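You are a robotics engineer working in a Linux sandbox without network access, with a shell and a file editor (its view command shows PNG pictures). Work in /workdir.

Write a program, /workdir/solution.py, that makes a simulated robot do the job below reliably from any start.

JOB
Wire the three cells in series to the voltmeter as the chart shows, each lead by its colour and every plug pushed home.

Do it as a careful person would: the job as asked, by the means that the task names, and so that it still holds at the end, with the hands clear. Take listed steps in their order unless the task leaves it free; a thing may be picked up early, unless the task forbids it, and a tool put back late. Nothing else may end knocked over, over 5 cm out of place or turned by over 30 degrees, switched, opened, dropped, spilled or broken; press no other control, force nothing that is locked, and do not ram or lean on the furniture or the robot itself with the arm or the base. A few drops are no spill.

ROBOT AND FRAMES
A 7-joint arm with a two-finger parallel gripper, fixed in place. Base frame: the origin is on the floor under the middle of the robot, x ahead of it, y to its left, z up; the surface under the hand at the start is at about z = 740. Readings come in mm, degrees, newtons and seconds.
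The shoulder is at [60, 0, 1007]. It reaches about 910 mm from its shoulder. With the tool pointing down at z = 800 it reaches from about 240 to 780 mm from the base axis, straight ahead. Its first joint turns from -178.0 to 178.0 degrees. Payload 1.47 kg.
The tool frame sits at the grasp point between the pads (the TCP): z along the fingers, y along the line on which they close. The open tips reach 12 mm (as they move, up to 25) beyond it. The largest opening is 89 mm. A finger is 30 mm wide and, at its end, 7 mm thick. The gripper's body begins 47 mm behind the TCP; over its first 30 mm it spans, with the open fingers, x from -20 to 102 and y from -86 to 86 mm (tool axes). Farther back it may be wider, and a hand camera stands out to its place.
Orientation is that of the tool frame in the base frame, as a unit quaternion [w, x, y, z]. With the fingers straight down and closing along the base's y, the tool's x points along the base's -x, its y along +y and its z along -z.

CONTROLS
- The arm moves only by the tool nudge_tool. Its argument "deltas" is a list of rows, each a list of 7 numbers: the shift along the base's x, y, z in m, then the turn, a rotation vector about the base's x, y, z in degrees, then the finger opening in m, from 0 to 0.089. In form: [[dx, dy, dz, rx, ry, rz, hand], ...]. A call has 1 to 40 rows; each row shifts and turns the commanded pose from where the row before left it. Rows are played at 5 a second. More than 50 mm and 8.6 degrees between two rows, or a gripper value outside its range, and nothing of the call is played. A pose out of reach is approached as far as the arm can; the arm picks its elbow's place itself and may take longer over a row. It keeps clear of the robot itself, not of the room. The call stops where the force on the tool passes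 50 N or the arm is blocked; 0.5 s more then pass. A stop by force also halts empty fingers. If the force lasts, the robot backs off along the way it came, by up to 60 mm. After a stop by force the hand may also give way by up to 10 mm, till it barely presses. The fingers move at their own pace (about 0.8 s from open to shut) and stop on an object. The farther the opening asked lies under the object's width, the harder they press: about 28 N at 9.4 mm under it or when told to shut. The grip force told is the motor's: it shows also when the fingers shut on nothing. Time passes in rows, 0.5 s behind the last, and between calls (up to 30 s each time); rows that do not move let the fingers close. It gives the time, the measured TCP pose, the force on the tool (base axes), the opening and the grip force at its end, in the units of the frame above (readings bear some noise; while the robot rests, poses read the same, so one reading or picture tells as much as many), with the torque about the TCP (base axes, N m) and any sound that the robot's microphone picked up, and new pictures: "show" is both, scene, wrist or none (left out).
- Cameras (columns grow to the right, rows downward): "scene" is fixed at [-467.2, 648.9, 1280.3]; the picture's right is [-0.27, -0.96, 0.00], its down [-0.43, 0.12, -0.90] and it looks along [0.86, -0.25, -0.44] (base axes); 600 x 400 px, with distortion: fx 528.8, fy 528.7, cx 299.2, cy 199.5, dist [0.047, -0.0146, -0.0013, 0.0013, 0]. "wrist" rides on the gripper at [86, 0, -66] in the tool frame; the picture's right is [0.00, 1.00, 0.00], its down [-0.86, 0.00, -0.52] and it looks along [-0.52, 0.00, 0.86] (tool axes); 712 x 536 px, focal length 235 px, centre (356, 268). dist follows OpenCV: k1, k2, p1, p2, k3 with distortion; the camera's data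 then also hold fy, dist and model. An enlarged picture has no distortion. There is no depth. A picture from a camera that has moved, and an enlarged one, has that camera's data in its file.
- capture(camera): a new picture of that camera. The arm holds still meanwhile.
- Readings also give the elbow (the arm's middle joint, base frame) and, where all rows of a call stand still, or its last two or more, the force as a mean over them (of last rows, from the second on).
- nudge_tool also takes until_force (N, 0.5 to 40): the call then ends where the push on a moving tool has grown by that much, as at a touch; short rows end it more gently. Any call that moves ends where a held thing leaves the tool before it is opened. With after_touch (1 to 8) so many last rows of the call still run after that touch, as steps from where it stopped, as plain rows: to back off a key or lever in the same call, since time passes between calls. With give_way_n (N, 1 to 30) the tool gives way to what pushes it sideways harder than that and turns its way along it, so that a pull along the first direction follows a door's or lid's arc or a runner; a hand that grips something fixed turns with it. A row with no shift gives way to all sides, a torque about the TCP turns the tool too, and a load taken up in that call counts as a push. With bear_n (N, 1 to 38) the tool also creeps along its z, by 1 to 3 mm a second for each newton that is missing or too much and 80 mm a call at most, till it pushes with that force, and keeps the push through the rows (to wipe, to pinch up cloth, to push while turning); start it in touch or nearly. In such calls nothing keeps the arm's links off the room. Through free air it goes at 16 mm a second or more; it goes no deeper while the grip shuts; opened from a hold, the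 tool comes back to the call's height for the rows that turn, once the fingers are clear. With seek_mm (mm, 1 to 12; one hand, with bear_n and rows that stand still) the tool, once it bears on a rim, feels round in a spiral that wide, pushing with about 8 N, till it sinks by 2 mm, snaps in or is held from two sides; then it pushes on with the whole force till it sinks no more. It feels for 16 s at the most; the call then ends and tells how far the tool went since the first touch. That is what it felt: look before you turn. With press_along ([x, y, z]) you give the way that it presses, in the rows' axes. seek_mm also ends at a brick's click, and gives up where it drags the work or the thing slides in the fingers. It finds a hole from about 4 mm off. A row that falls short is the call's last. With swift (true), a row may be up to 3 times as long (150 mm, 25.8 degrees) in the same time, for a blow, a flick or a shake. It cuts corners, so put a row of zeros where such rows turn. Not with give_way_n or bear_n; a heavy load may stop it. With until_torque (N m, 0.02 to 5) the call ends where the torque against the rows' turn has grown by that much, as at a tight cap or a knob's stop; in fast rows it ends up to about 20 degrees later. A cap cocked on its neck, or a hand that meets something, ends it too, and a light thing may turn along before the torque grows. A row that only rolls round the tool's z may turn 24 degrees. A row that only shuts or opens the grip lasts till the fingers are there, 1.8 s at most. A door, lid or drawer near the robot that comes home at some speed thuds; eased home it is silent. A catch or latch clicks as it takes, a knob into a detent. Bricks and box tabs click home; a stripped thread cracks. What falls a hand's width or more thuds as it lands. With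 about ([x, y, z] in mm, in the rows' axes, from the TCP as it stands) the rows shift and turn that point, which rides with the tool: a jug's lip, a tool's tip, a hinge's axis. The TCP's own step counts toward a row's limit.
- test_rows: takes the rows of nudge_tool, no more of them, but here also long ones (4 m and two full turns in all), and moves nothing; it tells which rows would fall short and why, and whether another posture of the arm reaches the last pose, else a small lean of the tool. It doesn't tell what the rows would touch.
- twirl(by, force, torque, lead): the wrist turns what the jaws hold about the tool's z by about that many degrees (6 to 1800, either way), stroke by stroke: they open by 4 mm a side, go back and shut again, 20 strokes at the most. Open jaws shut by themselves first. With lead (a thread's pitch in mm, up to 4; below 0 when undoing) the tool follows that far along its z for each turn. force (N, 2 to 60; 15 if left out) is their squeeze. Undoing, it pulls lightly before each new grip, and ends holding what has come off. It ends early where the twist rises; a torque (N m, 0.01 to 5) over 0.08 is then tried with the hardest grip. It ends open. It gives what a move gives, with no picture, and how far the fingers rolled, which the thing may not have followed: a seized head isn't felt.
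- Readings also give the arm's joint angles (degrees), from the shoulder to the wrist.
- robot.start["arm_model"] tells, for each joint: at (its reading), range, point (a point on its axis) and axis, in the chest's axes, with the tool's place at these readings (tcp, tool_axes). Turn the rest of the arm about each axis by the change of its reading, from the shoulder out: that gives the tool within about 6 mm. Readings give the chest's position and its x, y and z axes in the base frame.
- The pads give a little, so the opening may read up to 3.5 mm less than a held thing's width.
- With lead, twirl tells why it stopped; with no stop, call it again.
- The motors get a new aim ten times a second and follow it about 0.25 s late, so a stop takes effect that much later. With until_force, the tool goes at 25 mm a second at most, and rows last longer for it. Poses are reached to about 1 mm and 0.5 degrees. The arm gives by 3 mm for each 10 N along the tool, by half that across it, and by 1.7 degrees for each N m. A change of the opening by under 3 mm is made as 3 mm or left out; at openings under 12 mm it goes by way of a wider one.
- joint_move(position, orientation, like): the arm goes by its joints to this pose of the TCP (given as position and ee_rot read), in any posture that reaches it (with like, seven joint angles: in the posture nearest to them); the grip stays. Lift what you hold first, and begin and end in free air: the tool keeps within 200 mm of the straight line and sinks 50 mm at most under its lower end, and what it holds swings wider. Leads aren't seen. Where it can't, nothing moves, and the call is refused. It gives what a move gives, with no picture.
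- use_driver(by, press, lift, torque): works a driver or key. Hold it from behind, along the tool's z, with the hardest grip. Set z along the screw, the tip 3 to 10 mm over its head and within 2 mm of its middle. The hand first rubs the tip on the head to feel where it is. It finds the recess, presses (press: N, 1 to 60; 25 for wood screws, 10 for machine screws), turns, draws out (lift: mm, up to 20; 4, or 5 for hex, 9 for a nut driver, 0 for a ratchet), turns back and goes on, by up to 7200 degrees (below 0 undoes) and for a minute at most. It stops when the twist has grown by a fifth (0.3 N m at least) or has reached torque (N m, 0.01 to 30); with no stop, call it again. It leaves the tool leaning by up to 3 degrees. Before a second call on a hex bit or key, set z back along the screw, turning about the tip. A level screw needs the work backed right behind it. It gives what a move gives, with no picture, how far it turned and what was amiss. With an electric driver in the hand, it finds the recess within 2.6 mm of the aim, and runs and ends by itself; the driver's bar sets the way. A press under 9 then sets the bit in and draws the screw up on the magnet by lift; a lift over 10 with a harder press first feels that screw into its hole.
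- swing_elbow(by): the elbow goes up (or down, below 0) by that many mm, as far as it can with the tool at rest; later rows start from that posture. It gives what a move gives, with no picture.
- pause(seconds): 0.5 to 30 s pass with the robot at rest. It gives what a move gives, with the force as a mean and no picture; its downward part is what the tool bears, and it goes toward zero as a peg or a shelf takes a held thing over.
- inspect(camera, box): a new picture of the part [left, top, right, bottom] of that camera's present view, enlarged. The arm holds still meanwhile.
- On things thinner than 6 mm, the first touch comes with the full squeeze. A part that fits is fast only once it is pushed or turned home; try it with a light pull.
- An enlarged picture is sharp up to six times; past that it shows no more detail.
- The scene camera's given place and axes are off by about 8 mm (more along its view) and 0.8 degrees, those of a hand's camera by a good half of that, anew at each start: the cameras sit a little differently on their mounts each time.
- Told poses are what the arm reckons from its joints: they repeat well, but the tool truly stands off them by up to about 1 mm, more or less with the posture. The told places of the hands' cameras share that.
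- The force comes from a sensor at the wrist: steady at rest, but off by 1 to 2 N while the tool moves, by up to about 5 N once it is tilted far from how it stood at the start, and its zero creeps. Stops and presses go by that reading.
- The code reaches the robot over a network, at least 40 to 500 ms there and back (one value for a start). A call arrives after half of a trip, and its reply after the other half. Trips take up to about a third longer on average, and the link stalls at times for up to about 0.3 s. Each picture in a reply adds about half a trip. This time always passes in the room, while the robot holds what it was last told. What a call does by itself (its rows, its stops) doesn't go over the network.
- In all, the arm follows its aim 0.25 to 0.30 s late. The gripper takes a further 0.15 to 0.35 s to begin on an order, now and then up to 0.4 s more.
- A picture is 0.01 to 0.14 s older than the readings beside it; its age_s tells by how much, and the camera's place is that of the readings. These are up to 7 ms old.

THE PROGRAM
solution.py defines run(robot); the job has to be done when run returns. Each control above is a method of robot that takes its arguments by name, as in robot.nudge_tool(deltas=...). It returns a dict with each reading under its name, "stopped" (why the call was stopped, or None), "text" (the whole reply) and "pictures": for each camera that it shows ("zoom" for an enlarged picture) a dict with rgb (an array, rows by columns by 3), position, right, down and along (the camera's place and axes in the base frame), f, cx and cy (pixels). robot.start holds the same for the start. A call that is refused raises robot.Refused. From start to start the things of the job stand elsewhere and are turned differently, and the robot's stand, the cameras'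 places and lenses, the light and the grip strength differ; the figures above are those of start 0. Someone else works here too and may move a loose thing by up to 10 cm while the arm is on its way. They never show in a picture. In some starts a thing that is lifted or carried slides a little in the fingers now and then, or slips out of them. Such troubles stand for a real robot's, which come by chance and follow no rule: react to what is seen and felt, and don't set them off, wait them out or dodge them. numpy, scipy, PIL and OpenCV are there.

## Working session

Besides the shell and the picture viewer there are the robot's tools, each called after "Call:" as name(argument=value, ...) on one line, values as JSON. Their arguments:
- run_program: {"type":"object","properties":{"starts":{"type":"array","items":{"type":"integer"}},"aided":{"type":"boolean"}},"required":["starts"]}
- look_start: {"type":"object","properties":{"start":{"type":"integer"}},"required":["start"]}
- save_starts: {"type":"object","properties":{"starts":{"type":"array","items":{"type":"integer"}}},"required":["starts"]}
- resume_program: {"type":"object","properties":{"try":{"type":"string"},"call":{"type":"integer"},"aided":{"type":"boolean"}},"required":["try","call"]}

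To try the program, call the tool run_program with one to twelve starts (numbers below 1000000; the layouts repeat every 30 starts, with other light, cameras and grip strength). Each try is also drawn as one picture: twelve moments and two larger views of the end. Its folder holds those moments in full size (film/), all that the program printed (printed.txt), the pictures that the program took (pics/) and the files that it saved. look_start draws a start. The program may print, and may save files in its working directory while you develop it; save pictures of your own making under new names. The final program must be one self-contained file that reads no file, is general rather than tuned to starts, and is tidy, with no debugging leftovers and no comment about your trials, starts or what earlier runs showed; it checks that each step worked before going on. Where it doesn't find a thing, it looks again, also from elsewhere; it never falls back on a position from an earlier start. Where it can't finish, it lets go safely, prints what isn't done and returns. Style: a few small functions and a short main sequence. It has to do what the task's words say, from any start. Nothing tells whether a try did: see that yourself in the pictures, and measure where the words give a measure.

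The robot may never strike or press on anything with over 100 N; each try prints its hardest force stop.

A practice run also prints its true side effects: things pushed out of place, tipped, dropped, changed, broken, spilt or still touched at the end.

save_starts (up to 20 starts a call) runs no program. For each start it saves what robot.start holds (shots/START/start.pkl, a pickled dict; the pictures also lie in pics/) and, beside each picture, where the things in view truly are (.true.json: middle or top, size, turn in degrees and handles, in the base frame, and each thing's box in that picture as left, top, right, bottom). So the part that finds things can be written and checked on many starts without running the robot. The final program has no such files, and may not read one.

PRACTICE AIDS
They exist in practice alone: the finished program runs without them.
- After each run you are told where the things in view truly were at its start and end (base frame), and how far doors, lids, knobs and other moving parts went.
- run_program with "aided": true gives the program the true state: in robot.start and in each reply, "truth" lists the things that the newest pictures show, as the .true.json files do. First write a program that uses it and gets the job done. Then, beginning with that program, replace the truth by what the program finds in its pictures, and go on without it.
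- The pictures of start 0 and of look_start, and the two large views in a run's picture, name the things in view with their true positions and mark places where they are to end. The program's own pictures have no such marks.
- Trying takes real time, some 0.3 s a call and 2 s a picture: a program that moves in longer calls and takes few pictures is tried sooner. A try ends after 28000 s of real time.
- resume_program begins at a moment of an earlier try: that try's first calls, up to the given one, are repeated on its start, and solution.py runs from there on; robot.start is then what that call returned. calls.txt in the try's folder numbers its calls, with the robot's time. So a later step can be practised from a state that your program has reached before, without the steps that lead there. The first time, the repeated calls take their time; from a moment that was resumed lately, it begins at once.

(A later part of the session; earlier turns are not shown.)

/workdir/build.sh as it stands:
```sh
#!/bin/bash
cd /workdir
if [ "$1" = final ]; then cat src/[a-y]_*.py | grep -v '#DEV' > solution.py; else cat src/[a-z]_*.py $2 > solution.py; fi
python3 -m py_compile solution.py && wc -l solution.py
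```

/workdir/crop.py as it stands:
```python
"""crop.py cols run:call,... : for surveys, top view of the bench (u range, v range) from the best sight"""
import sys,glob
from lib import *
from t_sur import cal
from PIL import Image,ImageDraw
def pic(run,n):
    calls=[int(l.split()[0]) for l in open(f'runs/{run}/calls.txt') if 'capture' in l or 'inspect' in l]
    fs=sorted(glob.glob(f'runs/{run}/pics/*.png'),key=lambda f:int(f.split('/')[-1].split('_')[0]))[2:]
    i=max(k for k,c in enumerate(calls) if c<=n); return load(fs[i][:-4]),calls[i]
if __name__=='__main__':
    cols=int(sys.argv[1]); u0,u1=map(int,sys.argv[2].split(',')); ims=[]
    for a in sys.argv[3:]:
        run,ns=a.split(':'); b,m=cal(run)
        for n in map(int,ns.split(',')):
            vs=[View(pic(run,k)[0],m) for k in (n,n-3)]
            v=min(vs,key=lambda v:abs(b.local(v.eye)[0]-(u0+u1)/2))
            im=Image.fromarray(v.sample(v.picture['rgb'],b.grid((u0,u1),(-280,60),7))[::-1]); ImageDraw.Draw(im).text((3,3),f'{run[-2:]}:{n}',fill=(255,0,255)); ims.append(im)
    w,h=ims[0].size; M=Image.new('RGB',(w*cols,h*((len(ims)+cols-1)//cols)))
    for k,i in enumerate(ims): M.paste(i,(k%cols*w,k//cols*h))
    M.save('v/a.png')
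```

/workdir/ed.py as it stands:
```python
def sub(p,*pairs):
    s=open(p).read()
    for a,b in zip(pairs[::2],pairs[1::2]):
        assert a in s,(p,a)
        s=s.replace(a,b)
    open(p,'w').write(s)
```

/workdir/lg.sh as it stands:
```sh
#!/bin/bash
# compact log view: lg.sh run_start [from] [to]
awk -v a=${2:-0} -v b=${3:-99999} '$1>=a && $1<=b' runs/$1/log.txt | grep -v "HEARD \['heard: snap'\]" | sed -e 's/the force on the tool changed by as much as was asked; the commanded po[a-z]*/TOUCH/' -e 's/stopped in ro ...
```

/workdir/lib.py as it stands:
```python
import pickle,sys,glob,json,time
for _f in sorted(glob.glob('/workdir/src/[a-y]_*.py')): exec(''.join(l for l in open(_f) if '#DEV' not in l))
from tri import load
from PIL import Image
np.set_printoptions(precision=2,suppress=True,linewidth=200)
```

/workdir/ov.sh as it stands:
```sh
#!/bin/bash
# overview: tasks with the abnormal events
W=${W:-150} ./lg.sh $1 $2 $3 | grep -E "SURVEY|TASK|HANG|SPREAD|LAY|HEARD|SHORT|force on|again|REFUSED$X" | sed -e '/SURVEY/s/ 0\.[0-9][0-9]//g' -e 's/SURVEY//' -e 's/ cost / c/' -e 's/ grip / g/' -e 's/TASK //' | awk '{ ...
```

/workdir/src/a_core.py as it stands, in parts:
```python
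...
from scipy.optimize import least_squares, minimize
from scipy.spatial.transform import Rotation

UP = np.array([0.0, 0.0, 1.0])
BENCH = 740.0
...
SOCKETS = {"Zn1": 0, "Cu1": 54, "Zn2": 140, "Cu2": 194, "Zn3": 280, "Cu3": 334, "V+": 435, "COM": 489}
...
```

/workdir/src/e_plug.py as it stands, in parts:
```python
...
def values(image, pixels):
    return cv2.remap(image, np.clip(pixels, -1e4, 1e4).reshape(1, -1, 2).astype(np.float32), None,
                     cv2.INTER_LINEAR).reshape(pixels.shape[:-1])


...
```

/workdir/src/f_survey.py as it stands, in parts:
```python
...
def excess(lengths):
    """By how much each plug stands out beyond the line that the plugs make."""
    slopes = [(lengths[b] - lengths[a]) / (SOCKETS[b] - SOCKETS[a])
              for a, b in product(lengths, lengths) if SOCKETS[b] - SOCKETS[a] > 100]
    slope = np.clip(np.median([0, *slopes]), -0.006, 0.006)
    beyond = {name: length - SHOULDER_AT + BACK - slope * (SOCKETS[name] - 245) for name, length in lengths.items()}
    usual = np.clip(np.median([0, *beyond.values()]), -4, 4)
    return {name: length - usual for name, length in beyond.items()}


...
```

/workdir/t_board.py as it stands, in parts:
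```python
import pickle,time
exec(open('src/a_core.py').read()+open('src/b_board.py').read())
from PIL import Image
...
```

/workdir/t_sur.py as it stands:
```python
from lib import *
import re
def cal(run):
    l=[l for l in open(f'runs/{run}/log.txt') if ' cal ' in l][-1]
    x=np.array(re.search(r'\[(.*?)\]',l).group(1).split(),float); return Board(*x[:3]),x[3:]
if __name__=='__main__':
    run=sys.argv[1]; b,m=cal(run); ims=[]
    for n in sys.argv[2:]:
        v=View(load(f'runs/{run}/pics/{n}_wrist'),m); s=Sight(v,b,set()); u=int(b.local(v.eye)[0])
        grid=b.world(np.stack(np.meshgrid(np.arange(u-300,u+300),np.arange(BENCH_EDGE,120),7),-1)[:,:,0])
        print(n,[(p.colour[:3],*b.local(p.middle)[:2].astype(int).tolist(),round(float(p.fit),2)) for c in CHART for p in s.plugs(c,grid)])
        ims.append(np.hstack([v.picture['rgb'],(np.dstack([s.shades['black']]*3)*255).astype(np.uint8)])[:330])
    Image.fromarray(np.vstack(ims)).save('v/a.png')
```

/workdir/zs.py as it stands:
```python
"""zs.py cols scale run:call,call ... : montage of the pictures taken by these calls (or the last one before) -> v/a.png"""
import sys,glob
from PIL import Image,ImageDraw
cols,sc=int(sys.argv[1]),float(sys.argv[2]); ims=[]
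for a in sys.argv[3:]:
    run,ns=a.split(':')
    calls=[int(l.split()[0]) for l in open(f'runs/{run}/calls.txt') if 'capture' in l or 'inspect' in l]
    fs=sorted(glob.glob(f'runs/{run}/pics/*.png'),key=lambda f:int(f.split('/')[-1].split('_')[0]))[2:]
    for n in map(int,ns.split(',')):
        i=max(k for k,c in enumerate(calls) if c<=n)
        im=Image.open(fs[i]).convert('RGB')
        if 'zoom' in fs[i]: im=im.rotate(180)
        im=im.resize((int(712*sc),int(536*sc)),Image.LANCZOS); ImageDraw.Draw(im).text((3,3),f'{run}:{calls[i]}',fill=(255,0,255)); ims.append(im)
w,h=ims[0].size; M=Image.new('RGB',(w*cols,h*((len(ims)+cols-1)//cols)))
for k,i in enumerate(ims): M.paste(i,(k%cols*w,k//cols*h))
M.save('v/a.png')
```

View /workdir/v/a.png

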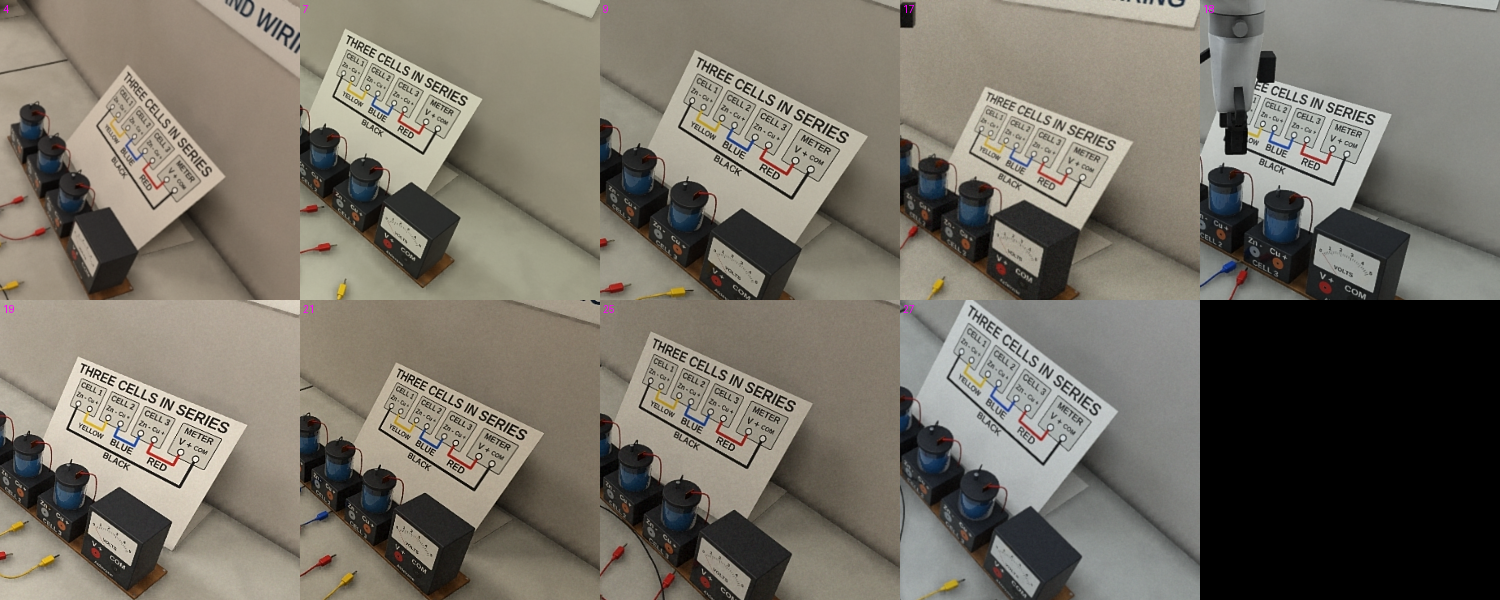

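```bash
cd /workdir; python3 - <<'E'
from ed import sub
sub('src/f_survey.py','''    slopes = [(lengths[b] - lengths[a]) / (SOCKETS[b] - SOCKETS[a])
              for a, b in product(lengths, lengths) if SOCKETS[b] - SOCKETS[a] > 100]
    slope = np.clip(np.median([0, *slopes]), -0.006, 0.006)
''','''    along = [SOCKETS[name] for name in lengths]
    slope = np.clip(siegelslopes([*lengths.values()], along)[0], -0.006, 0.006) if len(along) > 4 else 0
''')
sub('src/a_core.py','''from scipy.spatial.transform import Rotation
''','''from scipy.spatial.transform import Rotation
from scipy.stats import siegelslopes
''')
E
python3 - <<'E'
from lib import *
for L in ([2.25,2.75,3,3,3.25,3.5,4,4],[0,0,3,0,0.2,0,0,0],[0,0,0,0,0,0,3,3],[2.5,2.5],[0,3],[-1.75,-1.5,-1,-1.25,-.25,-.25,.75,.5],[-2,-1.75,-2,-1.75,-1.75,-1.5,-.75,-.5]):
    print(np.array(list(excess({n:27+x for n,x in zip(SOCKETS,L)}).values())))
print(excess({}))
E
./build.sh dev
```

```text
[-0.07  0.24  0.19  0.   -0.05  0.01  0.16 -0.03]
[0.  0.  3.  0.  0.2 0.  0.  0. ]
[0. 0. 0. 0. 0. 0. 3. 3.]
[0. 0.]
[0. 3.]
[ 0.   -0.02  0.05 -0.47  0.1  -0.17  0.33 -0.19]
[ 0.    0.13 -0.31 -0.17 -0.36 -0.23  0.3   0.43]
{}
1197 solution.py
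```

Call:
run_program(starts=[101,102,103,104,105,106,107,108,109,110,111,112])

```text
start 101: the program ran to its end; ended at 889 s after 310 calls; force stops 0; side effects: none; picture: runs/029_start101/film.png
truly, at the start (base frame, mm): yellow test lead middle [621.0, 158.0, 743.0]; yellow banana plug middle [640.0, 257.0, 747.0], turned -48.0 degrees; yellow banana plug middle [721.0, 168.0, 747.0], turned -48.0 degrees; blue test lead middle [267.0, 442.0, 743.0]; blue banana plug middle [305.0, 535.0, 747.0], turned -59.0 degrees; blue banana plug middle [368.0, 433.0, 747.0], turned -59.0 degrees; red test lead middle [389.0, 414.0, 743.0]; red banana plug middle [411.0, 512.0, 747.0], turned -49.0 degrees; red banana plug middle [489.0, 421.0, 747.0], turned -49.0 degrees; black test lead middle [454.0, 292.0, 742.0]; black banana plug middle [352.0, 633.0, 747.0], turned -51.0 degrees; black banana plug middle [765.0, 119.0, 747.0], turned -51.0 degrees
truly, at the end (base frame, mm): yellow test lead middle [391.0, 449.0, 763.0]; yellow banana plug middle [415.0, 533.0, 786.0], turned -45.0 degrees; yellow banana plug middle [476.0, 472.0, 786.0], turned -45.0 degrees; blue test lead middle [489.0, 348.0, 766.0]; blue banana plug middle [514.0, 434.0, 786.0], turned -45.0 degrees; blue banana plug middle [575.0, 373.0, 786.0], turned -45.0 degrees; red test lead middle [594.0, 247.0, 763.0]; red banana plug middle [613.0, 335.0, 786.0], turned -45.0 degrees; red banana plug middle [685.0, 263.0, 786.0], turned -45.0 degrees; black test lead middle [434.0, 278.0, 751.0]; black banana plug middle [377.0, 571.0, 786.0], turned -46.0 degrees; black banana plug middle [723.0, 225.0, 786.0], turned -45.0 degrees
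rounds 10 0.2 0.0 0.0 0.0 0.0 0.0 -0.2 -0.2
All eight plugs are home.

start 102: the program ran to its end; ended at 690 s after 266 calls; force stops 0; side effects: none; picture: runs/029_start102/film.png
truly, at the start (base frame, mm): yellow test lead middle [476.0, 115.0, 743.0]; yellow banana plug middle [510.0, 210.0, 747.0], turned -56.0 degrees; yellow banana plug middle [576.0, 110.0, 747.0], turned -56.0 degrees; blue test lead middle [232.0, 461.0, 743.0]; blue banana plug middle [293.0, 541.0, 747.0], turned -74.0 degrees; blue banana plug middle [326.0, 425.0, 747.0], turned -74.0 degrees; red test lead middle [498.0, 213.0, 743.0]; red banana plug middle [515.0, 312.0, 747.0], turned -46.0 degrees; red banana plug middle [598.0, 226.0, 747.0], turned -46.0 degrees; black test lead middle [311.0, 257.0, 742.0]; black banana plug middle [216.0, 600.0, 747.0], turned -52.0 degrees; black banana plug middle [619.0, 77.0, 747.0], turned -52.0 degrees
truly, at the end (base frame, mm): yellow test lead middle [356.0, 414.0, 763.0]; yellow banana plug middle [380.0, 497.0, 786.0], turned -45.0 degrees; yellow banana plug middle [441.0, 437.0, 786.0], turned -45.0 degrees; blue test lead middle [455.0, 313.0, 765.0]; blue banana plug middle [479.0, 398.0, 786.0], turned -45.0 degrees; blue banana plug middle [540.0, 338.0, 786.0], turned -45.0 degrees; red test lead middle [558.0, 211.0, 764.0]; red banana plug middle [578.0, 299.0, 786.0], turned -45.0 degrees; red banana plug middle [649.0, 228.0, 786.0], turned -45.0 degrees; black test lead middle [366.0, 224.0, 751.0]; black banana plug middle [342.0, 536.0, 786.0], turned -45.0 degrees; black banana plug middle [688.0, 190.0, 786.0], turned -68.0 degrees
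rounds 9 0.0 -0.2 0.0 0.0 0.0 -0.2 0.0 0.0
All eight plugs are home.

start 103: the program ran to its end; ended at 789 s after 308 calls; force stops 0; side effects: none; picture: runs/029_start103/film.png
truly, at the start (base frame, mm): yellow test lead middle [458.0, 121.0, 743.0]; yellow banana plug middle [481.0, 215.0, 747.0], turned -54.0 degrees; yellow banana plug middle [564.0, 126.0, 747.0], turned -54.0 degrees; blue test lead middle [191.0, 447.0, 743.0]; blue banana plug middle [199.0, 547.0, 747.0], turned -41.0 degrees; blue banana plug middle [290.0, 469.0, 747.0], turned -41.0 degrees; red test lead middle [332.0, 263.0, 743.0]; red banana plug middle [299.0, 361.0, 747.0], turned -14.0 degrees; red banana plug middle [401.0, 322.0, 747.0], turned -8.0 degrees; black test lead middle [268.0, 254.0, 742.0]; black banana plug middle [158.0, 604.0, 747.0], turned -47.0 degrees; black banana plug middle [597.0, 113.0, 747.0], turned -54.0 degrees; wiring chart middle [545.0, 599.0, 873.0], turned -39.0 degrees
truly, at the end (base frame, mm): yellow test lead middle [285.0, 414.0, 762.0]; yellow banana plug middle [309.0, 497.0, 786.0], turned -45.0 degrees; yellow banana plug middle [370.0, 437.0, 786.0], turned -45.0 degrees; blue test lead middle [385.0, 312.0, 764.0]; blue banana plug middle [408.0, 398.0, 786.0], turned -45.0 degrees; blue banana plug middle [469.0, 338.0, 786.0], turned -45.0 degrees; red test lead middle [489.0, 208.0, 766.0]; red banana plug middle [507.0, 299.0, 786.0], turned -45.0 degrees; red banana plug middle [579.0, 228.0, 786.0], turned -45.0 degrees; black test lead middle [297.0, 228.0, 748.0]; black banana plug middle [271.0, 536.0, 786.0], turned -45.0 degrees; black banana plug middle [617.0, 190.0, 786.0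], turned -45.0 degrees
rounds 10 -0.1 -0.2 0.0 0.4 -0.2 0.0 0.0 -0.1
All eight plugs are home.

start 104: the program ran to its end; ended at 897 s after 322 calls; force stops 0; side effects: none; picture: runs/029_start104/film.png
truly, at the start (base frame, mm): yellow test lead middle [472.0, 275.0, 744.0]; yellow banana plug middle [453.0, 374.0, 747.0], turned -26.0 degrees; yellow banana plug middle [561.0, 321.0, 747.0], turned -26.0 degrees; blue test lead middle [237.0, 457.0, 743.0]; blue banana plug middle [261.0, 555.0, 747.0], turned -50.0 degrees; blue banana plug middle [338.0, 463.0, 747.0], turned -50.0 degrees; red test lead middle [429.0, 360.0, 743.0]; red banana plug middle [442.0, 460.0, 747.0], turned -44.0 degrees; red banana plug middle [528.0, 376.0, 747.0], turned -44.0 degrees; black test lead middle [421.0, 369.0, 744.0]; black banana plug middle [339.0, 714.0, 747.0], turned -48.0 degrees; black banana plug middle [782.0, 225.0, 747.0], turned -48.0 degrees
truly, at the end (base frame, mm): yellow test lead middle [355.0, 484.0, 762.0]; yellow banana plug middle [380.0, 568.0, 786.0], turned -45.0 degrees; yellow banana plug middle [441.0, 507.0, 786.0], turned -45.0 degrees; blue test lead middle [456.0, 383.0, 763.0]; blue banana plug middle [479.0, 469.0, 786.0], turned -45.0 degrees; blue banana plug middle [540.0, 408.0, 786.0], turned -45.0 degrees; red test lead middle [560.0, 279.0, 765.0]; red banana plug middle [578.0, 370.0, 786.0], turned -45.0 degrees; red banana plug middle [649.0, 299.0, 786.0], turned -45.0 degrees; black test lead middle [383.0, 276.0, 746.0]; black banana plug middle [342.0, 606.0, 786.0], turned -45.0 degrees; black banana plug middle [688.0, 260.0, 786.0], turned -45.0 degrees
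rounds 13 0.0 -0.2 0.0 0.0 0.0 0.0 0.5 0.2
All eight plugs are home.

start 105: the program ran to its end; ended at 752 s after 258 calls; force stops 0; side effects: none; picture: runs/029_start105/film.png
truly, at the start (base frame, mm): yellow test lead middle [532.0, 130.0, 743.0]; yellow banana plug middle [606.0, 199.0, 747.0], turned -84.0 degrees; yellow banana plug middle [619.0, 79.0, 747.0], turned -84.0 degrees; blue test lead middle [282.0, 325.0, 746.0]; blue banana plug middle [327.0, 417.0, 747.0], turned -61.0 degrees; blue banana plug middle [379.0, 310.0, 747.0], turned -61.0 degrees; red test lead middle [504.0, 282.0, 743.0]; red banana plug middle [481.0, 380.0, 747.0], turned -23.0 degrees; red banana plug middle [592.0, 332.0, 747.0], turned -23.0 degrees; black test lead middle [413.0, 188.0, 742.0]; black banana plug middle [281.0, 519.0, 747.0], turned -46.0 degrees; black banana plug middle [737.0, 43.0, 747.0], turned -46.0 degrees
truly, at the end (base frame, mm): yellow test lead middle [426.0, 413.0, 763.0]; yellow banana plug middle [451.0, 497.0, 786.0], turned -45.0 degrees; yellow banana plug middle [512.0, 437.0, 786.0], turned -45.0 degrees; blue test lead middle [525.0, 315.0, 763.0]; blue banana plug middle [550.0, 398.0, 786.0], turned -45.0 degrees; blue banana plug middle [611.0, 338.0, 786.0], turned -45.0 degrees; red test lead middle [629.0, 211.0, 763.0]; red banana plug middle [649.0, 299.0, 786.0], turned -45.0 degrees; red banana plug middle [720.0, 228.0, 786.0], turned -45.0 degrees; black test lead middle [441.0, 222.0, 747.0]; black banana plug middle [413.0, 536.0, 786.0], turned -45.0 degrees; black banana plug middle [758.0, 190.0, 786.0], turned -45.0 degrees
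rounds 9 0.2 0.0 0.0 0.0 0.0 0.0 -0.2 -0.5
All eight plugs are home.

start 106: the program ran to its end; ended at 654 s after 256 calls; force stops 0; side effects: none; picture: runs/029_start106/film.png
truly, at the start (base frame, mm): yellow test lead middle [481.0, 191.0, 746.0]; yellow banana plug middle [540.0, 275.0, 747.0], turned -70.0 degrees; yellow banana plug middle [574.0, 163.0, 747.0], turned -68.0 degrees; blue test lead middle [269.0, 452.0, 744.0]; blue banana plug middle [234.0, 545.0, 747.0], turned -17.0 degrees; blue banana plug middle [350.0, 514.0, 747.0], turned -17.0 degrees; red test lead middle [391.0, 322.0, 745.0]; red banana plug middle [353.0, 415.0, 747.0], turned -15.0 degrees; red banana plug middle [469.0, 384.0, 747.0], turned -14.0 degrees; black test lead middle [382.0, 343.0, 742.0]; black banana plug middle [290.0, 687.0, 747.0], turned -53.0 degrees; black banana plug middle [686.0, 159.0, 747.0], turned -53.0 degrees
truly, at the end (base frame, mm): yellow test lead middle [356.0, 484.0, 762.0]; yellow banana plug middle [380.0, 568.0, 786.0], turned -45.0 degrees; yellow banana plug middle [441.0, 507.0, 786.0], turned -45.0 degrees; blue test lead middle [455.0, 384.0, 763.0]; blue banana plug middle [479.0, 469.0, 786.0], turned -45.0 degrees; blue banana plug middle [540.0, 408.0, 786.0], turned -45.0 degrees; red test lead middle [559.0, 279.0, 766.0]; red banana plug middle [578.0, 370.0, 786.0], turned -45.0 degrees; red banana plug middle [649.0, 299.0, 786.0], turned -45.0 degrees; black test lead middle [388.0, 325.0, 751.0]; black banana plug middle [342.0, 606.0, 786.0], turned -45.0 degrees; black banana plug middle [688.0, 261.0, 786.0], turned -45.0 degrees
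rounds 9 0.2 0.0 0.5 0.2 0.0 0.0 0.0 0.0
All eight plugs are home.

start 107: the program ran to its end; ended at 760 s after 268 calls; force stops 0; side effects: none; picture: runs/029_start107/film.png
truly, at the start (base frame, mm): yellow test lead middle [380.0, 239.0, 743.0]; yellow banana plug middle [360.0, 340.0, 747.0], turned -23.0 degrees; yellow banana plug middle [466.0, 285.0, 747.0], turned -21.0 degrees; blue test lead middle [183.0, 399.0, 746.0]; blue banana plug middle [204.0, 498.0, 747.0], turned -48.0 degrees; blue banana plug middle [283.0, 408.0, 747.0], turned -47.0 degrees; red test lead middle [310.0, 405.0, 743.0]; red banana plug middle [277.0, 500.0, 747.0], turned -18.0 degrees; red banana plug middle [392.0, 463.0, 747.0], turned -18.0 degrees; black test lead middle [291.0, 291.0, 742.0]; black banana plug middle [166.0, 628.0, 747.0], turned -46.0 degrees; black banana plug middle [619.0, 148.0, 747.0], turned -47.0 degrees
truly, at the end (base frame, mm): yellow test lead middle [287.0, 483.0, 761.0]; yellow banana plug middle [370.0, 507.0, 786.0], turned -45.0 degrees; blue test lead middle [383.0, 384.0, 765.0]; blue banana plug middle [408.0, 469.0, 786.0], turned -45.0 degrees; blue banana plug middle [469.0, 408.0, 786.0], turned -45.0 degrees; red test lead middle [488.0, 282.0, 762.0]; red banana plug middle [507.0, 370.0, 786.0], turned -45.0 degrees; red banana plug middle [579.0, 299.0, 786.0], turned -45.0 degrees; black test lead middle [308.0, 303.0, 750.0]; black banana plug middle [271.0, 606.0, 786.0], turned -45.0 degrees; black banana plug middle [617.0, 260.0, 786.0], turned -45.0 degrees; wiring chart middle [635.0, 581.0, 873.0], turned -49.0 degrees
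rounds 9 0.0 -0.2 0.1 0.1 -0.1 -0.3 0.0 -0.0
All eight plugs are home.

start 108: the program ran to its end; ended at 728 s after 279 calls; force stops 0; side effects: none; picture: runs/029_start108/film.png
truly, at the start (base frame, mm): yellow test lead middle [399.0, 234.0, 745.0]; yellow banana plug middle [410.0, 336.0, 747.0], turned -41.0 degrees; yellow banana plug middle [496.0, 254.0, 747.0], turned -41.0 degrees; blue test lead middle [279.0, 428.0, 744.0]; blue banana plug middle [274.0, 511.0, 747.0], turned -48.0 degrees; blue banana plug middle [396.0, 456.0, 747.0], turned -52.0 degrees; red test lead middle [327.0, 380.0, 743.0]; red banana plug middle [310.0, 481.0, 747.0], turned -23.0 degrees; red banana plug middle [416.0, 425.0, 747.0], turned -27.0 degrees; black test lead middle [236.0, 343.0, 742.0]; black banana plug middle [44.0, 643.0, 747.0], turned -35.0 degrees; black banana plug middle [583.0, 262.0, 747.0], turned -35.0 degrees
truly, at the end (base frame, mm): yellow test lead middle [251.0, 518.0, 763.0]; yellow banana plug middle [274.0, 604.0, 786.0], turned -45.0 degrees; yellow banana plug middle [335.0, 543.0, 786.0], turned -45.0 degrees; blue test lead middle [347.0, 420.0, 766.0]; blue banana plug middle [373.0, 505.0, 786.0], turned -45.0 degrees; blue banana plug middle [434.0, 444.0, 786.0], turned -45.0 degrees; red test lead middle [454.0, 316.0, 763.0]; red banana plug middle [472.0, 406.0, 786.0], turned -45.0 degrees; red banana plug middle [543.0, 334.0, 786.0], turned -45.0 degrees; black test lead middle [262.0, 333.0, 747.0]; black banana plug middle [236.0, 642.0, 786.0], turned -45.0 degrees; black banana plug middle [581.0, 296.0, 786.0], turned -45.0 degrees
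rounds 9 0.0 -0.2 0.0 0.0 0.0 0.0 0.2 0.2
All eight plugs are home.

start 109: the program ran to its end; ended at 1744 s after 710 calls; force stops 0; side effects: none; picture: runs/029_start109/film.png
truly, at the start (base frame, mm): yellow test lead middle [462.0, 235.0, 743.0]; yellow banana plug middle [489.0, 332.0, 747.0], turned -52.0 degrees; yellow banana plug middle [563.0, 237.0, 747.0], turned -52.0 degrees; blue test lead middle [251.0, 369.0, 744.0]; blue banana plug middle [265.0, 469.0, 747.0], turned -42.0 degrees; blue banana plug middle [349.0, 386.0, 747.0], turned -42.0 degrees; red test lead middle [354.0, 262.0, 743.0]; red banana plug middle [402.0, 344.0, 747.0], turned -71.0 degrees; red banana plug middle [457.0, 237.0, 747.0], turned -70.0 degrees; black test lead middle [380.0, 216.0, 743.0]; black banana plug middle [245.0, 543.0, 747.0], turned -43.0 degrees; black banana plug middle [714.0, 78.0, 747.0], turned -46.0 degrees
truly, at the end (base frame, mm): yellow test lead middle [356.0, 413.0, 762.0]; yellow banana plug middle [380.0, 497.0, 786.0], turned -45.0 degrees; yellow banana plug middle [441.0, 437.0, 786.0], turned -45.0 degrees; blue test lead middle [457.0, 314.0, 761.0]; blue banana plug middle [479.0, 398.0, 786.0], turned -45.0 degrees; blue banana plug middle [540.0, 338.0, 786.0], turned -45.0 degrees; red test lead middle [558.0, 211.0, 764.0]; red banana plug middle [578.0, 299.0, 786.0], turned -45.0 degrees; red banana plug middle [649.0, 228.0, 786.0], turned -45.0 degrees; black test lead middle [434.0, 236.0, 749.0]; black banana plug middle [238.0, 434.0, 750.0], turned -58.0 degrees; black banana plug middle [688.0, 190.0, 786.0], turned -45.0 degrees; wiring chart middle [730.0, 500.0, 873.0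], turned -39.0 degrees
rounds 19 2.2 4.2 -0.8 -0.5 0.0 0.0 0.0 0.0
rounds 19 -0.1 4.2 -0.2 -0.1 0.2 0.0 0.1 -0.2
rounds 19 0.0 -0.1 -0.0 0.3 0.1 -0.0 -0.1
rounds 30 -0.1 -0.1 0.3 -0.0 0.1 0.0 -0.1
Not done: no plug is home in Zn1.

start 110: the program ran to its end; ended at 663 s after 257 calls; force stops 0; side effects: none; picture: runs/029_start110/film.png
truly, at the start (base frame, mm): yellow test lead middle [461.0, 204.0, 744.0]; yellow banana plug middle [482.0, 302.0, 747.0], turned -49.0 degrees; yellow banana plug middle [561.0, 212.0, 747.0], turned -49.0 degrees; blue test lead middle [269.0, 509.0, 743.0]; blue banana plug middle [281.0, 609.0, 747.0], turned -43.0 degrees; blue banana plug middle [368.0, 527.0, 747.0], turned -43.0 degrees; red test lead middle [358.0, 377.0, 743.0]; red banana plug middle [368.0, 477.0, 747.0], turned -43.0 degrees; red banana plug middle [457.0, 396.0, 747.0], turned -43.0 degrees; black test lead middle [392.0, 301.0, 743.0]; black banana plug middle [226.0, 617.0, 747.0], turned -40.0 degrees; black banana plug middle [731.0, 191.0, 747.0], turned -40.0 degrees
truly, at the end (base frame, mm): yellow test lead middle [322.0, 519.0, 761.0]; yellow banana plug middle [345.0, 603.0, 786.0], turned -45.0 degrees; yellow banana plug middle [405.0, 543.0, 786.0], turned -45.0 degrees; blue test lead middle [418.0, 420.0, 765.0]; blue banana plug middle [444.0, 504.0, 786.0], turned -45.0 degrees; blue banana plug middle [504.0, 444.0, 786.0], turned -45.0 degrees; red test lead middle [523.0, 317.0, 762.0]; red banana plug middle [543.0, 405.0, 786.0], turned -45.0 degrees; red banana plug middle [614.0, 334.0, 786.0], turned -45.0 degrees; black test lead middle [404.0, 367.0, 761.0]; black banana plug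 middle [306.0, 642.0, 786.0], turned -45.0 degrees; black banana plug middle [652.0, 296.0, 786.0], turned -45.0 degrees; wiring chart middle [680.0, 583.0, 873.0], turned -44.0 degrees
rounds 9 -0.1 -0.2 0.0 0.2 0.1 0.2 -0.2 -0.4
All eight plugs are home.

start 111: the program ran to its end; ended at 859 s after 296 calls; force stops 0; side effects: none; picture: runs/029_start111/film.png
truly, at the start (base frame, mm): yellow test lead middle [490.0, 229.0, 743.0]; yellow banana plug middle [487.0, 329.0, 747.0], turned -34.0 degrees; yellow banana plug middle [586.0, 261.0, 747.0], turned -34.0 degrees; blue test lead middle [303.0, 503.0, 743.0]; blue banana plug middle [321.0, 598.0, 747.0], turned -44.0 degrees; blue banana plug middle [407.0, 514.0, 747.0], turned -44.0 degrees; red test lead middle [334.0, 353.0, 743.0]; red banana plug middle [347.0, 453.0, 747.0], turned -43.0 degrees; red banana plug middle [434.0, 371.0, 747.0], turned -43.0 degrees; black test lead middle [251.0, 397.0, 742.0]; black banana plug middle [190.0, 747.0, 747.0], turned -58.0 degrees; black banana plug middle [539.0, 187.0, 747.0], turned -58.0 degrees
truly, at the end (base frame, mm): yellow test lead middle [285.0, 554.0, 763.0]; yellow banana plug middle [309.0, 639.0, 786.0], turned -45.0 degrees; yellow banana plug middle [370.0, 578.0, 786.0], turned -45.0 degrees; blue test lead middle [378.0, 460.0, 765.0]; blue banana plug middle [408.0, 540.0, 786.0], turned -45.0 degrees; blue banana plug middle [469.0, 479.0, 786.0], turned -45.0 degrees; red test lead middle [488.0, 349.0, 766.0]; red banana plug middle [507.0, 440.0, 786.0], turned -45.0 degrees; red banana plug middle [579.0, 369.0, 786.0], turned -45.0 degrees; black test lead middle [296.0, 382.0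, 749.0]; black banana plug middle [271.0, 677.0, 786.0], turned -45.0 degrees; black banana plug middle [617.0, 331.0, 786.0], turned -45.0 degrees; wiring chart middle [648.0, 673.0, 873.0], turned -45.0 degrees
rounds 12 0.0 -0.3 -0.1 0.1 0.5 -0.3 0.0 -0.2
All eight plugs are home.

start 112: the program ran to its end; ended at 787 s after 273 calls; force stops 0; side effects: none; picture: runs/029_start112/film.png
truly, at the start (base frame, mm): yellow test lead middle [396.0, 143.0, 744.0]; yellow banana plug middle [396.0, 244.0, 747.0], turned -36.0 degrees; yellow banana plug middle [493.0, 173.0, 747.0], turned -37.0 degrees; blue test lead middle [182.0, 286.0, 743.0]; blue banana plug middle [224.0, 376.0, 747.0], turned -62.0 degrees; blue banana plug middle [282.0, 272.0, 747.0], turned -61.0 degrees; red test lead middle [313.0, 289.0, 745.0]; red banana plug middle [300.0, 385.0, 747.0], turned -31.0 degrees; red banana plug middle [402.0, 324.0, 747.0], turned -31.0 degrees; black test lead middle [337.0, 290.0, 742.0]; black banana plug middle [227.0, 628.0, 747.0], turned -50.0 degrees; black banana plug middle [650.0, 122.0, 747.0], turned -50.0 degrees
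truly, at the end (base frame, mm): yellow test lead middle [321.0, 378.0, 762.0]; yellow banana plug middle [345.0, 462.0, 786.0], turned -45.0 degrees; yellow banana plug middle [405.0, 401.0, 786.0], turned -45.0 degrees; blue test lead middle [418.0, 279.0, 763.0]; blue banana plug middle [444.0, 363.0, 786.0], turned -45.0 degrees; blue banana plug middle [504.0, 302.0, 786.0], turned -45.0 degrees; red test lead middle [528.0, 175.0, 769.0]; red banana plug middle [543.0, 264.0, 786.0], turned -45.0 degrees; red banana plug middle [614.0, 193.0, 786.0], turned -45.0 degrees; black test lead middle [363.0, 253.0, 751.0]; black banana plug middle [306.0, 500.0, 786.0], turned -45.0 degrees; black banana plug middle [652.0, 154.0, 786.0], turned -45.0 degrees
rounds 10 0.1 -0.3 0.1 -0.0 0.3 -0.0 0.0 -0.2
All eight plugs are home.
```

```bash
cd /workdir; ./ov.sh 029_start109 | cut -c1-130; W=120 ./lg.sh 029_start109 | grep -E "GAP" | awk '{printf "%s %s:%s/%s/%s/%s; ", $1,$4,$5,$6,$7,$8} NR%8==0{print ""}'
```

```text
26  2 10 bla(-74,-72,4) bla(587,-69,-2) blu(-8,-111,4) blu(110,-110,2) red(177,-101,-26) red(290,-140,-26) ye
26  yellow [247. -49.] side 1 -> Cu1 lay c-5.59 g0.33
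33  SPREAD -155 -1
36  LAY [-245. -107. 30.5] 0.00
46  2 10 bla(-74,-71,4) bla(587,-69,-1) blu(-8,-111,3) blu(110,-110,2) red(174,-99,3) red(273,-78,16) yel(-2
46  red [174. -99.] side 1 -> Cu3 seat c0.08 g0.02
53  SPREAD 435 1
73  2 7 bla(-74,-71,4) bla(587,-69,-3) blu(-8,-111,3) blu(110,-110,2) red(439,-87,-13) yel(-248,-90,-6) yel(
73  red [439. -87.] side 1 -> V+ seat c0.07 g0.03
98  2 7 bla(-74,-71,3) bla(587,-69,-4) blu(-8,-111,3) blu(110,-110,2) yel(-248,-90,-5) yel(-156,-87,15)
98  blue [110. -110.] side -1 -> Zn3 seat c0.11 g0.02
105  SPREAD 194 1
125  2 6 bla(13,-88,107) bla(587,-70,7) blu(163,-60,13) yel(-248,-90,-6) yel(-156,-87,15)
125  blue [163. -60.] side 1 -> Cu2 seat c1.37 g1.01
150  2 5 bla(12,-88,108) bla(586,-70,11) yel(-248,-90,-6) yel(-156,-87,14)
150  yellow [-156. -87.] side -1 -> Zn2 seat c0.48 g0.23
157  SPREAD 54 -1
182  4 6 bla(20,-86,-77) bla(586,-71,11) yel(38,-72,-20)
182  black [20. -86.] side -1 -> Zn1 seat c-5.40 g0.50
199  4 6 bla(21,-86,-76) bla(586,-70,10) yel(39,-72,-24)
199  black [21. -86.] side -1 -> Zn1 seat c-2.92 g0.47
216  4 7 bla(21,-86,-76) bla(586,-70,8) yel(38,-72,-22)
216  black [21. -86.] cord side -1 -> Zn1 lay c-0.83 g0.16
222  LAY [-40. -240. 29.] -76.18
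238  4 7 bla(21,-86,-76) bla(586,-70,11) yel(39,-72,-22)
238  yellow [39. -72.] side -1 -> Cu1 seat c2.47 g2.35
255  4 6 bla(20,-86,-75) bla(586,-70,11) yel(38,-72,-21)
255  yellow [38. -72.] side -1 -> Cu1 seat c5.16 g2.54
272  4 6 bla(20,-86,-76) bla(586,-70,10) yel(39,-71,-24)
272  yellow [39. -71.] cord side 1 -> Cu1 lay c5.27 g0.27
278  LAY [140. -140. 29.] 35.74
288  2 4 bla(12,-90,105) bla(586,-71,12) yel(47,-59,-1)
288  yellow [47. -59.] cord side 1 -> Cu1 lay c5.43 g0.43
294  LAY [180. -140. 29.] 53.46
304  2 3 bla(44,-116,128) bla(586,-70,11) yel(103,-88,31)
304  yellow [103. -88.] side -1 -> Cu1 seat c1.49 g0.07
329  2 2 bla(43,-116,127) bla(586,-70,10)
329  black [586. -70.] side 1 -> COM seat c0.08 g0.00
354  2 1 bla(43,-117,128)
354  black [43. -117.] cord side -1 -> Zn1 lay c13.22 g8.21
360  LAY [-0. -240. 29.] -48.62
361  LAY [88.5 -81.6 27.5] -48.62
371  2 1 bla(43,-117,128)
371  black [43. -117.] cord side -1 -> Zn1 lay c15.72 g8.21
377  LAY [-0. -240. 29.] -48.70
378  LAY [88.3 -81.8 27.5] -48.70
388  2 1 bla(43,-117,127)
388  black [43. -117.] flip side -1 -> Zn1 lay c15.87 g11.70
396  LAY [0. -181. 30.5] -180.00
400  HEARD ['heard: thud']
406  2 1 bla(-44,-166,144)
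406  black [-44. -166.] side 1 -> Zn1 seat c2.62 g1.84
443  again Zn1 [-0.1 -30.7 68. ] False
451  again Cu1 [53.9 -25.2 68.6] False
471  HEARD ['heard: pop']
471  LAY [-0. -117. 30.5] 0.00
493  2 1 bla(0,-98,-26)
493  black [0. -98.] side -1 -> Zn1 seat c0.20 g0.05
504  LAY [0. -157. 30.5] 0.00
514  2 1 bla(-1,-141,-4)
514  black [-1. -141.] side -1 -> Zn1 seat c0.15 g0.00
525  LAY [-20. -107. 30.5] 0.00
535  2 1 bla(-13,-92,-15)
535  black [-13. -92.] side -1 -> Zn1 seat c2.62 g0.00
546  LAY [0. -157. 30.5] 0.00
556  2 1 bla(-0,-143,-9)
556  black [-0. -143.] side -1 -> Zn1 seat c2.68 g0.00
567  LAY [-20. -107. 30.5] 0.00
577  2 1 bla(-13,-93,-17)
577  black [-13. -93.] side -1 -> Zn1 seat c5.13 g0.00
588  LAY [0. -157. 30.5] 0.00
598  2 1 bla(-2,-143,-7)
598  black [-2. -143.] side -1 -> Zn1 seat c5.17 g0.00
609  LAY [-20. -107. 30.5] 0.00
619  2 1 bla(-14,-93,-11)
619  black [-14. -93.] cord side -1 -> Zn1 lay c5.17 g0.16
625  LAY [-0. -190. 29.] -59.34
635  2 1 bla(-11,-96,-21)
635  black [-11. -96.] cord side -1 -> Zn1 lay c5.38 g0.37
641  LAY [-80. -190. 29.] -57.49
651  2 1 bla(-11,-96,-21)
651  black [-11. -96.] side -1 -> Zn1 seat c7.64 g0.00
662  LAY [0. -157. 30.5] 0.00
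672  2 1 bla(-1,-143,-10)
672  black [-1. -143.] cord side -1 -> Zn1 lay c5.17 g0.16
678  LAY [-20. -240. 29.] -30.79
688  2 1 bla(-2,-145,-13)
688  black [-2. -145.] cord side -1 -> Zn1 lay c5.28 g0.27
694  LAY [-40. -240. 29.] -67.48
428 Cu1:1.50/131.75/14.25/3.50; 428 Zn1:3.50/139.00/14.00/3.75; 431 Cu2:-1.50/108.50/14.25/3.50; 431 Zn2:-1.25/108.75/14.50/4.00; 434 Cu3:-0.75/113.00/14.25/3.75; 434 Zn3:-0.75/112.75/14.00/4.00; 437 V+:-0.75/113.25/14.00/3.50; 437 COM:-0.75/112.00/14.00/3.50; 
456 Cu1:-1.25/109.00/14.25/3.75; 456 Zn1:3.00/140.25/13.75/3.75; 459 Cu2:-1.25/109.00/14.25/3.50; 459 Zn2:-1.25/109.75/14.50/4.00; 462 Cu3:-0.75/112.75/14.25/3.75; 462 Zn3:-1.00/111.50/14.00/3.75; 465 V+:-0.75/112.00/14.00/3.75; 465 COM:-1.00/111.50/14.00/3.50; 
478 Cu1:-1.25/109.00/14.00/3.50; 478 Zn1:-15.00/-2.00/0.00/0.00; 481 Cu2:-1.25/109.00/14.25/3.50; 481 Zn2:-1.25/109.00/14.25/4.00; 484 Cu3:-0.75/112.00/14.25/3.50; 484 Zn3:-1.00/111.75/13.75/4.00; 487 V+:-1.00/111.00/14.00/3.50; 487 COM:-1.00/110.25/13.75/3.50; 
701 Cu1:-1.50/107.50/14.25/3.75; 701 Zn1:-15.00/-2.00/0.00/0.00; 704 Cu2:-1.25/109.75/14.25/3.50; 704 Zn2:-1.00/110.25/14.25/4.00; 707 Cu3:-1.00/111.75/14.25/3.50; 707 Zn3:-1.00/111.25/13.75/3.75; 710 V+:-0.75/112.50/14.00/3.50; 710 COM:-0.75/112.00/13.75/3.50; 
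```

```bash
cd /workdir; W=170 ./lg.sh 029_start109 157 530 | grep -vE "swing|SURVEY|GAP|opts| aim | bring " | cut -c1-150 | awk '$1<240 || $1>300'; python3 crop.py 4 -130,230 029_start109:125,176,238,304,354,388,406,493
```

```text
157 446s grip 13.90 [0.3, 0.0, -0.2] [0.5 -0.2 -0.9]
157 446s SPREAD 54 -1
162 489s held yellow edge -1.4 pin 3.4 fill 63 fit 0.85 p -0.8 reach 0.0 y -0.2 z 0.8 true None None o 13.90 J [63 12 -14 126 5 47 -172]
165 494s hole Zn2 0.23 0.17 0.76
167 498s poke [-0.4 -10.7 1.2] [0.1 -2.6 -1. ]
168 501s move row 11: TOUCH left [17.1 16.9 1.3] F [-1.2, -1.7, -2.0] J [39 23 10 120 -11 23 -168] o 13.90 
168 501s push 22 [140.3 -26. 68. ] [0.3 -2.1 -2. ] True
182 530s TASK black [20. -86.] side -1 -> Zn1 seat cost -5.40 grip 0.50
186 536s hover 0.76 roll 0 [-8.4 -0.8 0. ] -175.66 clutter 0.06
199 559s TASK black [21. -86.] side -1 -> Zn1 seat cost -2.92 grip 0.47
203 566s hover 0.76 roll 0 [-8.5 -0.6 0. ] -175.72 clutter 0.06
216 588s TASK black [21. -86.] cord side -1 -> Zn1 lay cost -0.83 grip 0.16
221 602s grip 0.00 [0.3, 0.2, 0.0] [-1.2 0.8 -0.1]
222 603s LAY [-40. -240. 29.] -76.18
238 639s TASK yellow [39. -72.] side -1 -> Cu1 seat cost 2.47 grip 2.35
304 794s TASK yellow [103. -88.] side -1 -> Cu1 seat cost 1.49 grip 0.07
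308 803s hover 0.90 roll 0 [-0. -0.3 0. ] 2.33 clutter 0.14
311 810s grip 13.90 [0.0, 0.3, 0.0] [0.5 -0.1 -0.4]
315 818s held yellow edge -2.3 pin 2.8 fill 59 fit 0.84 p -3.6 reach 0.0 y 0.0 z -0.9 true None None o 13.90 J [-2 32 66 121 -33 55 -141]
318 823s hole Cu1 0.38 0.07 0.86
320 827s poke [-0.2 -10.9 0.5] [-0.7 -2.7 -0.8]
321 830s move row 11: TOUCH left [15.8 15.8 2.4] F [-1.2, -0.4, -0.9] J [12 35 49 116 -59 33 -125] o 13.90 
321 830s push 22 [54.3 -26.7 67.1] [-0.6 -1.1 -0.9] True
329 850s TASK black [586. -70.] side 1 -> COM seat cost 0.08 grip 0.00
333 859s hover 0.89 roll 0 [-1.2 -0.7 0. ] -0.20 clutter 0.00
336 866s grip 13.90 [-0.1, 0.3, 0.3] [0.1 0.2 -0.3]
340 875s held black edge -2.3 pin 3.9 fill 58 fit 0.85 p 0.9 reach 0.0 y 0.3 z 0.3 true None None o 13.90 J [18 27 -8 104 1 54 146]
343 881s hole COM 0.40 0.01 0.77
345 885s poke [0.1 -11. 0.8] [-0.3 -2.8 0.5]
346 887s move row 10: TOUCH left [16.4 16.4 1.2] F [-0.7, -0.7, -0.5] J [14 36 1 98 12 35 140] o 13.90 
346 887s push 22 [489.8 -26.5 68.8] [-0. -1. -0.5] True
354 908s TASK black [43. -117.] cord side -1 -> Zn1 lay cost 13.22 grip 8.21
359 921s grip 2.40 [0.0, 0.3, -0.2] [0. 0.3 0.1]
360 922s LAY [-0. -240. 29.] -48.62
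361 927s move row 5: TOUCH left [-132.7 -40.2 -2.5] F [1.8, 1.4, 0.6] J [56 18 4 128 -9 32 -109] o 2.40 
361 927s LAY [88.5 -81.6 27.5] -48.62
371 952s TASK black [43. -117.] cord side -1 -> Zn1 lay cost 15.72 grip 8.21
376 965s grip 2.40 [0.3, 0.3, 0.3] [0. -0.1 -0.4]
377 967s LAY [-0. -240. 29.] -48.70
378 971s move row 5: TOUCH left [-131.6 -39.9 -0.5] F [1.6, 1.6, 0.4] J [57 18 3 128 -8 33 -110] o 2.40 
378 971s LAY [88.3 -81.8 27.5] -48.70
388 996s TASK black [43. -117.] flip side -1 -> Zn1 lay cost 15.87 grip 11.70
392 1003s hover 0.81 roll 0 [0.3 1.2 0. ] 0.69 clutter 0.90
395 1010s grip 13.90 [0.0, 0.2, 0.1] [0.9 -0.1 0.1]
396 1018s LAY [0. -181. 30.5] -180.00
400 1037s HEARD ['heard: thud']
406 1044s TASK black [-44. -166.] side 1 -> Zn1 seat cost 2.62 grip 1.84
410 1052s hover 0.81 roll 0 [-0.2 0.8 0. ] 0.42 clutter 0.00
413 1059s grip 13.90 [0.2, 0.0, 0.1] [-0.8 -0.6 -0.2]
417 1071s held black edge -1.5 pin 4.1 fill 63 fit 0.85 p 2.1 reach 0.0 y -0.3 z 1.4 true None None o 13.90 J [40 18 27 119 -9 50 -152]
420 1076s hole Zn1 0.20 0.25 0.75
422 1080s poke [-0.4 -11. 1.9] [0.3 -2.6 -1. ]
423 1084s move row 11: TOUCH left [16.1 16.3 0.7] F [-1.3, -2.3, -0.2] J [46 29 19 112 -27 29 -141] o 13.90 
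423 1084s push 22 [0.3 -25. 67.7] [0.7 -2.5 -0.2] True
442 1122s grip 13.90 [0.1, -0.5, 0.2] [-0.3 -0.4 -1.3]
443 1124s move row 7: TOUCH left [13.6 13.5 1.5] F [-1.3, -3.4, 1.5] J [57 27 7 114 -16 27 -148] o 13.90 
443 1124s again Zn1 [-0.1 -30.7 68. ] False
450 1144s grip 13.90 [-0.1, -0.2, 0.5] [-0. -0.2 -0.8]
451 1147s move row 9: TOUCH left [9.8 9.6 0.9] F [-1.3, -2.7, 1.1] J [46 25 12 116 -18 26 -152] o 13.90 
451 1147s again Cu1 [53.9 -25.2 68.6] False
470 1185s grip 13.90 [0.4, -0.3, 0.5] [0.3 0.4 -0.3]
471 1188s HEARD ['heard: pop']
471 1188s LAY [-0. -117. 30.5] 0.00
473 1193s move row 6: TOUCH left [-1.7 -1.1 -3. ] F [0.9, -0.4, 2.3] J [68 20 -3 133 -19 14 -142] o 13.90 
493 1228s TASK black [0. -98.] side -1 -> Zn1 seat cost 0.20 grip 0.05
497 1236s hover 0.79 roll 0 [1. -0.2 0. ] 1.72 clutter 0.00
500 1243s grip 13.90 [0.1, 0.1, 0.4] [-1. -0. 0.3]
504 1249s held black edge -2.1 pin 1.0 fill 60 fit 0.17 p -10.8 reach 0.0 y 0.6 z -2.6 true None None o 13.90 J [49 17 18 119 -4 49 -156]
504 1249s LAY [0. -157. 30.5] 0.00
514 1278s TASK black [-1. -141.] side -1 -> Zn1 seat cost 0.15 grip 0.00
518 1286s hover 0.78 roll 0 [1.2 -0.6 0. ] 0.37 clutter 0.00
521 1293s grip 13.90 [-0.1, -0.1, 0.2] [1. -0.7 0. ]
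525 1299s held black edge -2.6 pin 1.1 fill 57 fit 0.12 p -10.6 reach 0.0 y -1.3 z -3.1 true None None o 13.90 J [59 17 7 118 -1 50 -158]
525 1299s LAY [-20. -107. 30.5] 0.00
```

View /workdir/v/a.png

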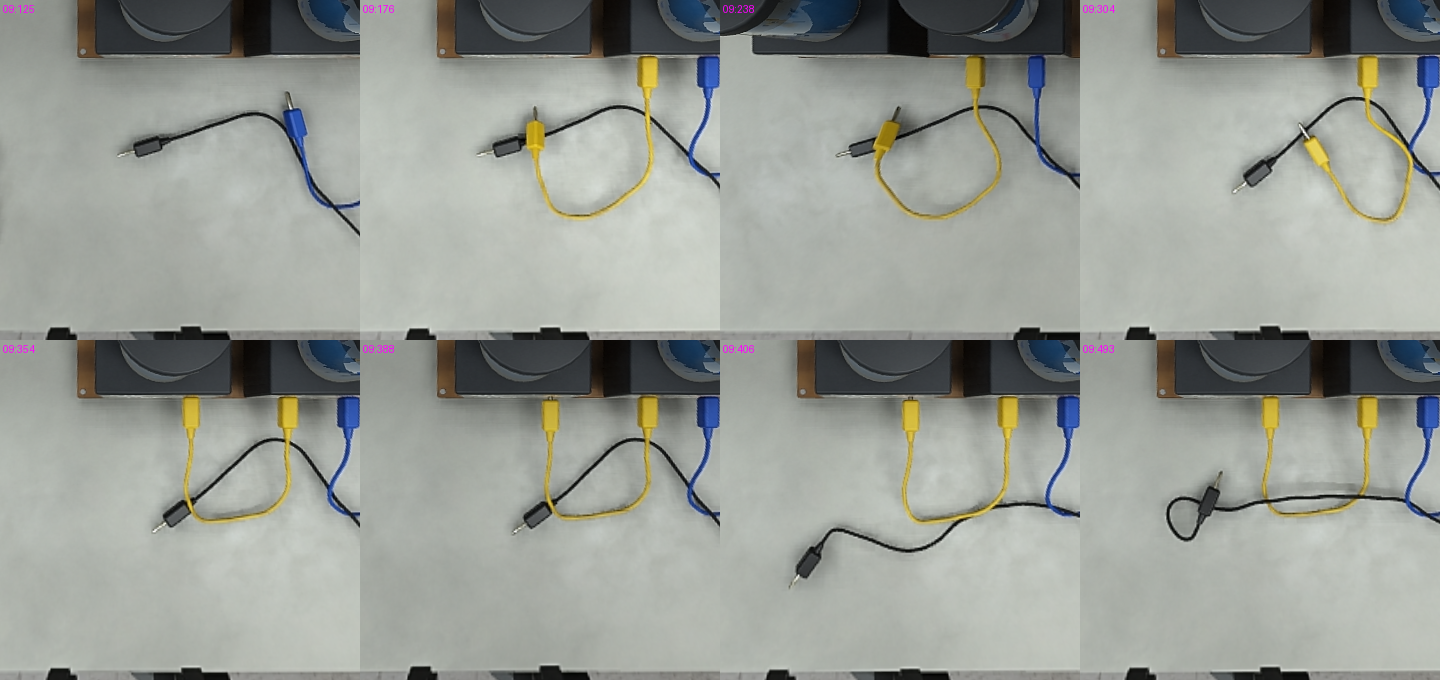

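```bash
cd /workdir; python3 zs.py 3 0.7 029_start109:428,456,417,497,504,525; W=170 ./lg.sh 029_start109 396 401;  W=170 ./lg.sh 029_start109 526 700 | grep -E "held|grip [0-9]" | grep -v TASK| cut -c1-100
```

```text
396 1018s LAY [0. -181. 30.5] -180.00
400 1037s HEARD ['heard: thud']
401 1038s swing like [65 9 0 97 0 74 20] got [68 9 -4 96 1 75 19] 
542 1343s grip 13.90 [-0.2, -0.3, 0.5] [0.5 -0.3 1. ]
546 1350s held black edge -3.4 pin 1.0 fill 53 fit 0.69 p -11.4 reach 0.0 y -0.3 z -4.0 true None No
563 1393s grip 13.90 [-0.1, -0.1, 0.3] [0.3 -0.8 -0.6]
567 1400s held black edge -1.6 pin 1.1 fill 62 fit 0.09 p -10.2 reach 0.0 y -1.7 z -2.0 true None No
584 1444s grip 13.90 [0.0, -0.1, 0.3] [-0.7 0.4 -0.7]
588 1450s held black edge -1.6 pin 1.1 fill 62 fit 0.17 p -10.2 reach 0.0 y 1.1 z -2.0 true None Non
605 1494s grip 13.90 [0.0, -0.1, 0.4] [-1.1 -1. -1.1]
609 1500s held black edge -1.0 pin 1.4 fill 65 fit 0.12 p -8.7 reach 0.0 y -3.0 z -1.0 true None Non
624 1540s grip 0.00 [-0.1, -0.1, 0.5] [0.3 0.4 1.7]
640 1580s grip 0.00 [0.3, -0.4, 0.2] [1.4 -0.2 -0.1]
658 1622s grip 13.90 [0.4, 0.2, 0.0] [0.4 0. -0.1]
662 1628s held black edge -2.3 pin 1.1 fill 59 fit 0.22 p -10.6 reach 0.0 y -1.5 z -2.7 true None No
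677 1670s grip 0.00 [0.6, 0.4, 0.0] [-0.2 0.3 1.1]
693 1712s grip 0.00 [0.7, 0.6, 1.0] [-1.1 -0.7 0.1]
```

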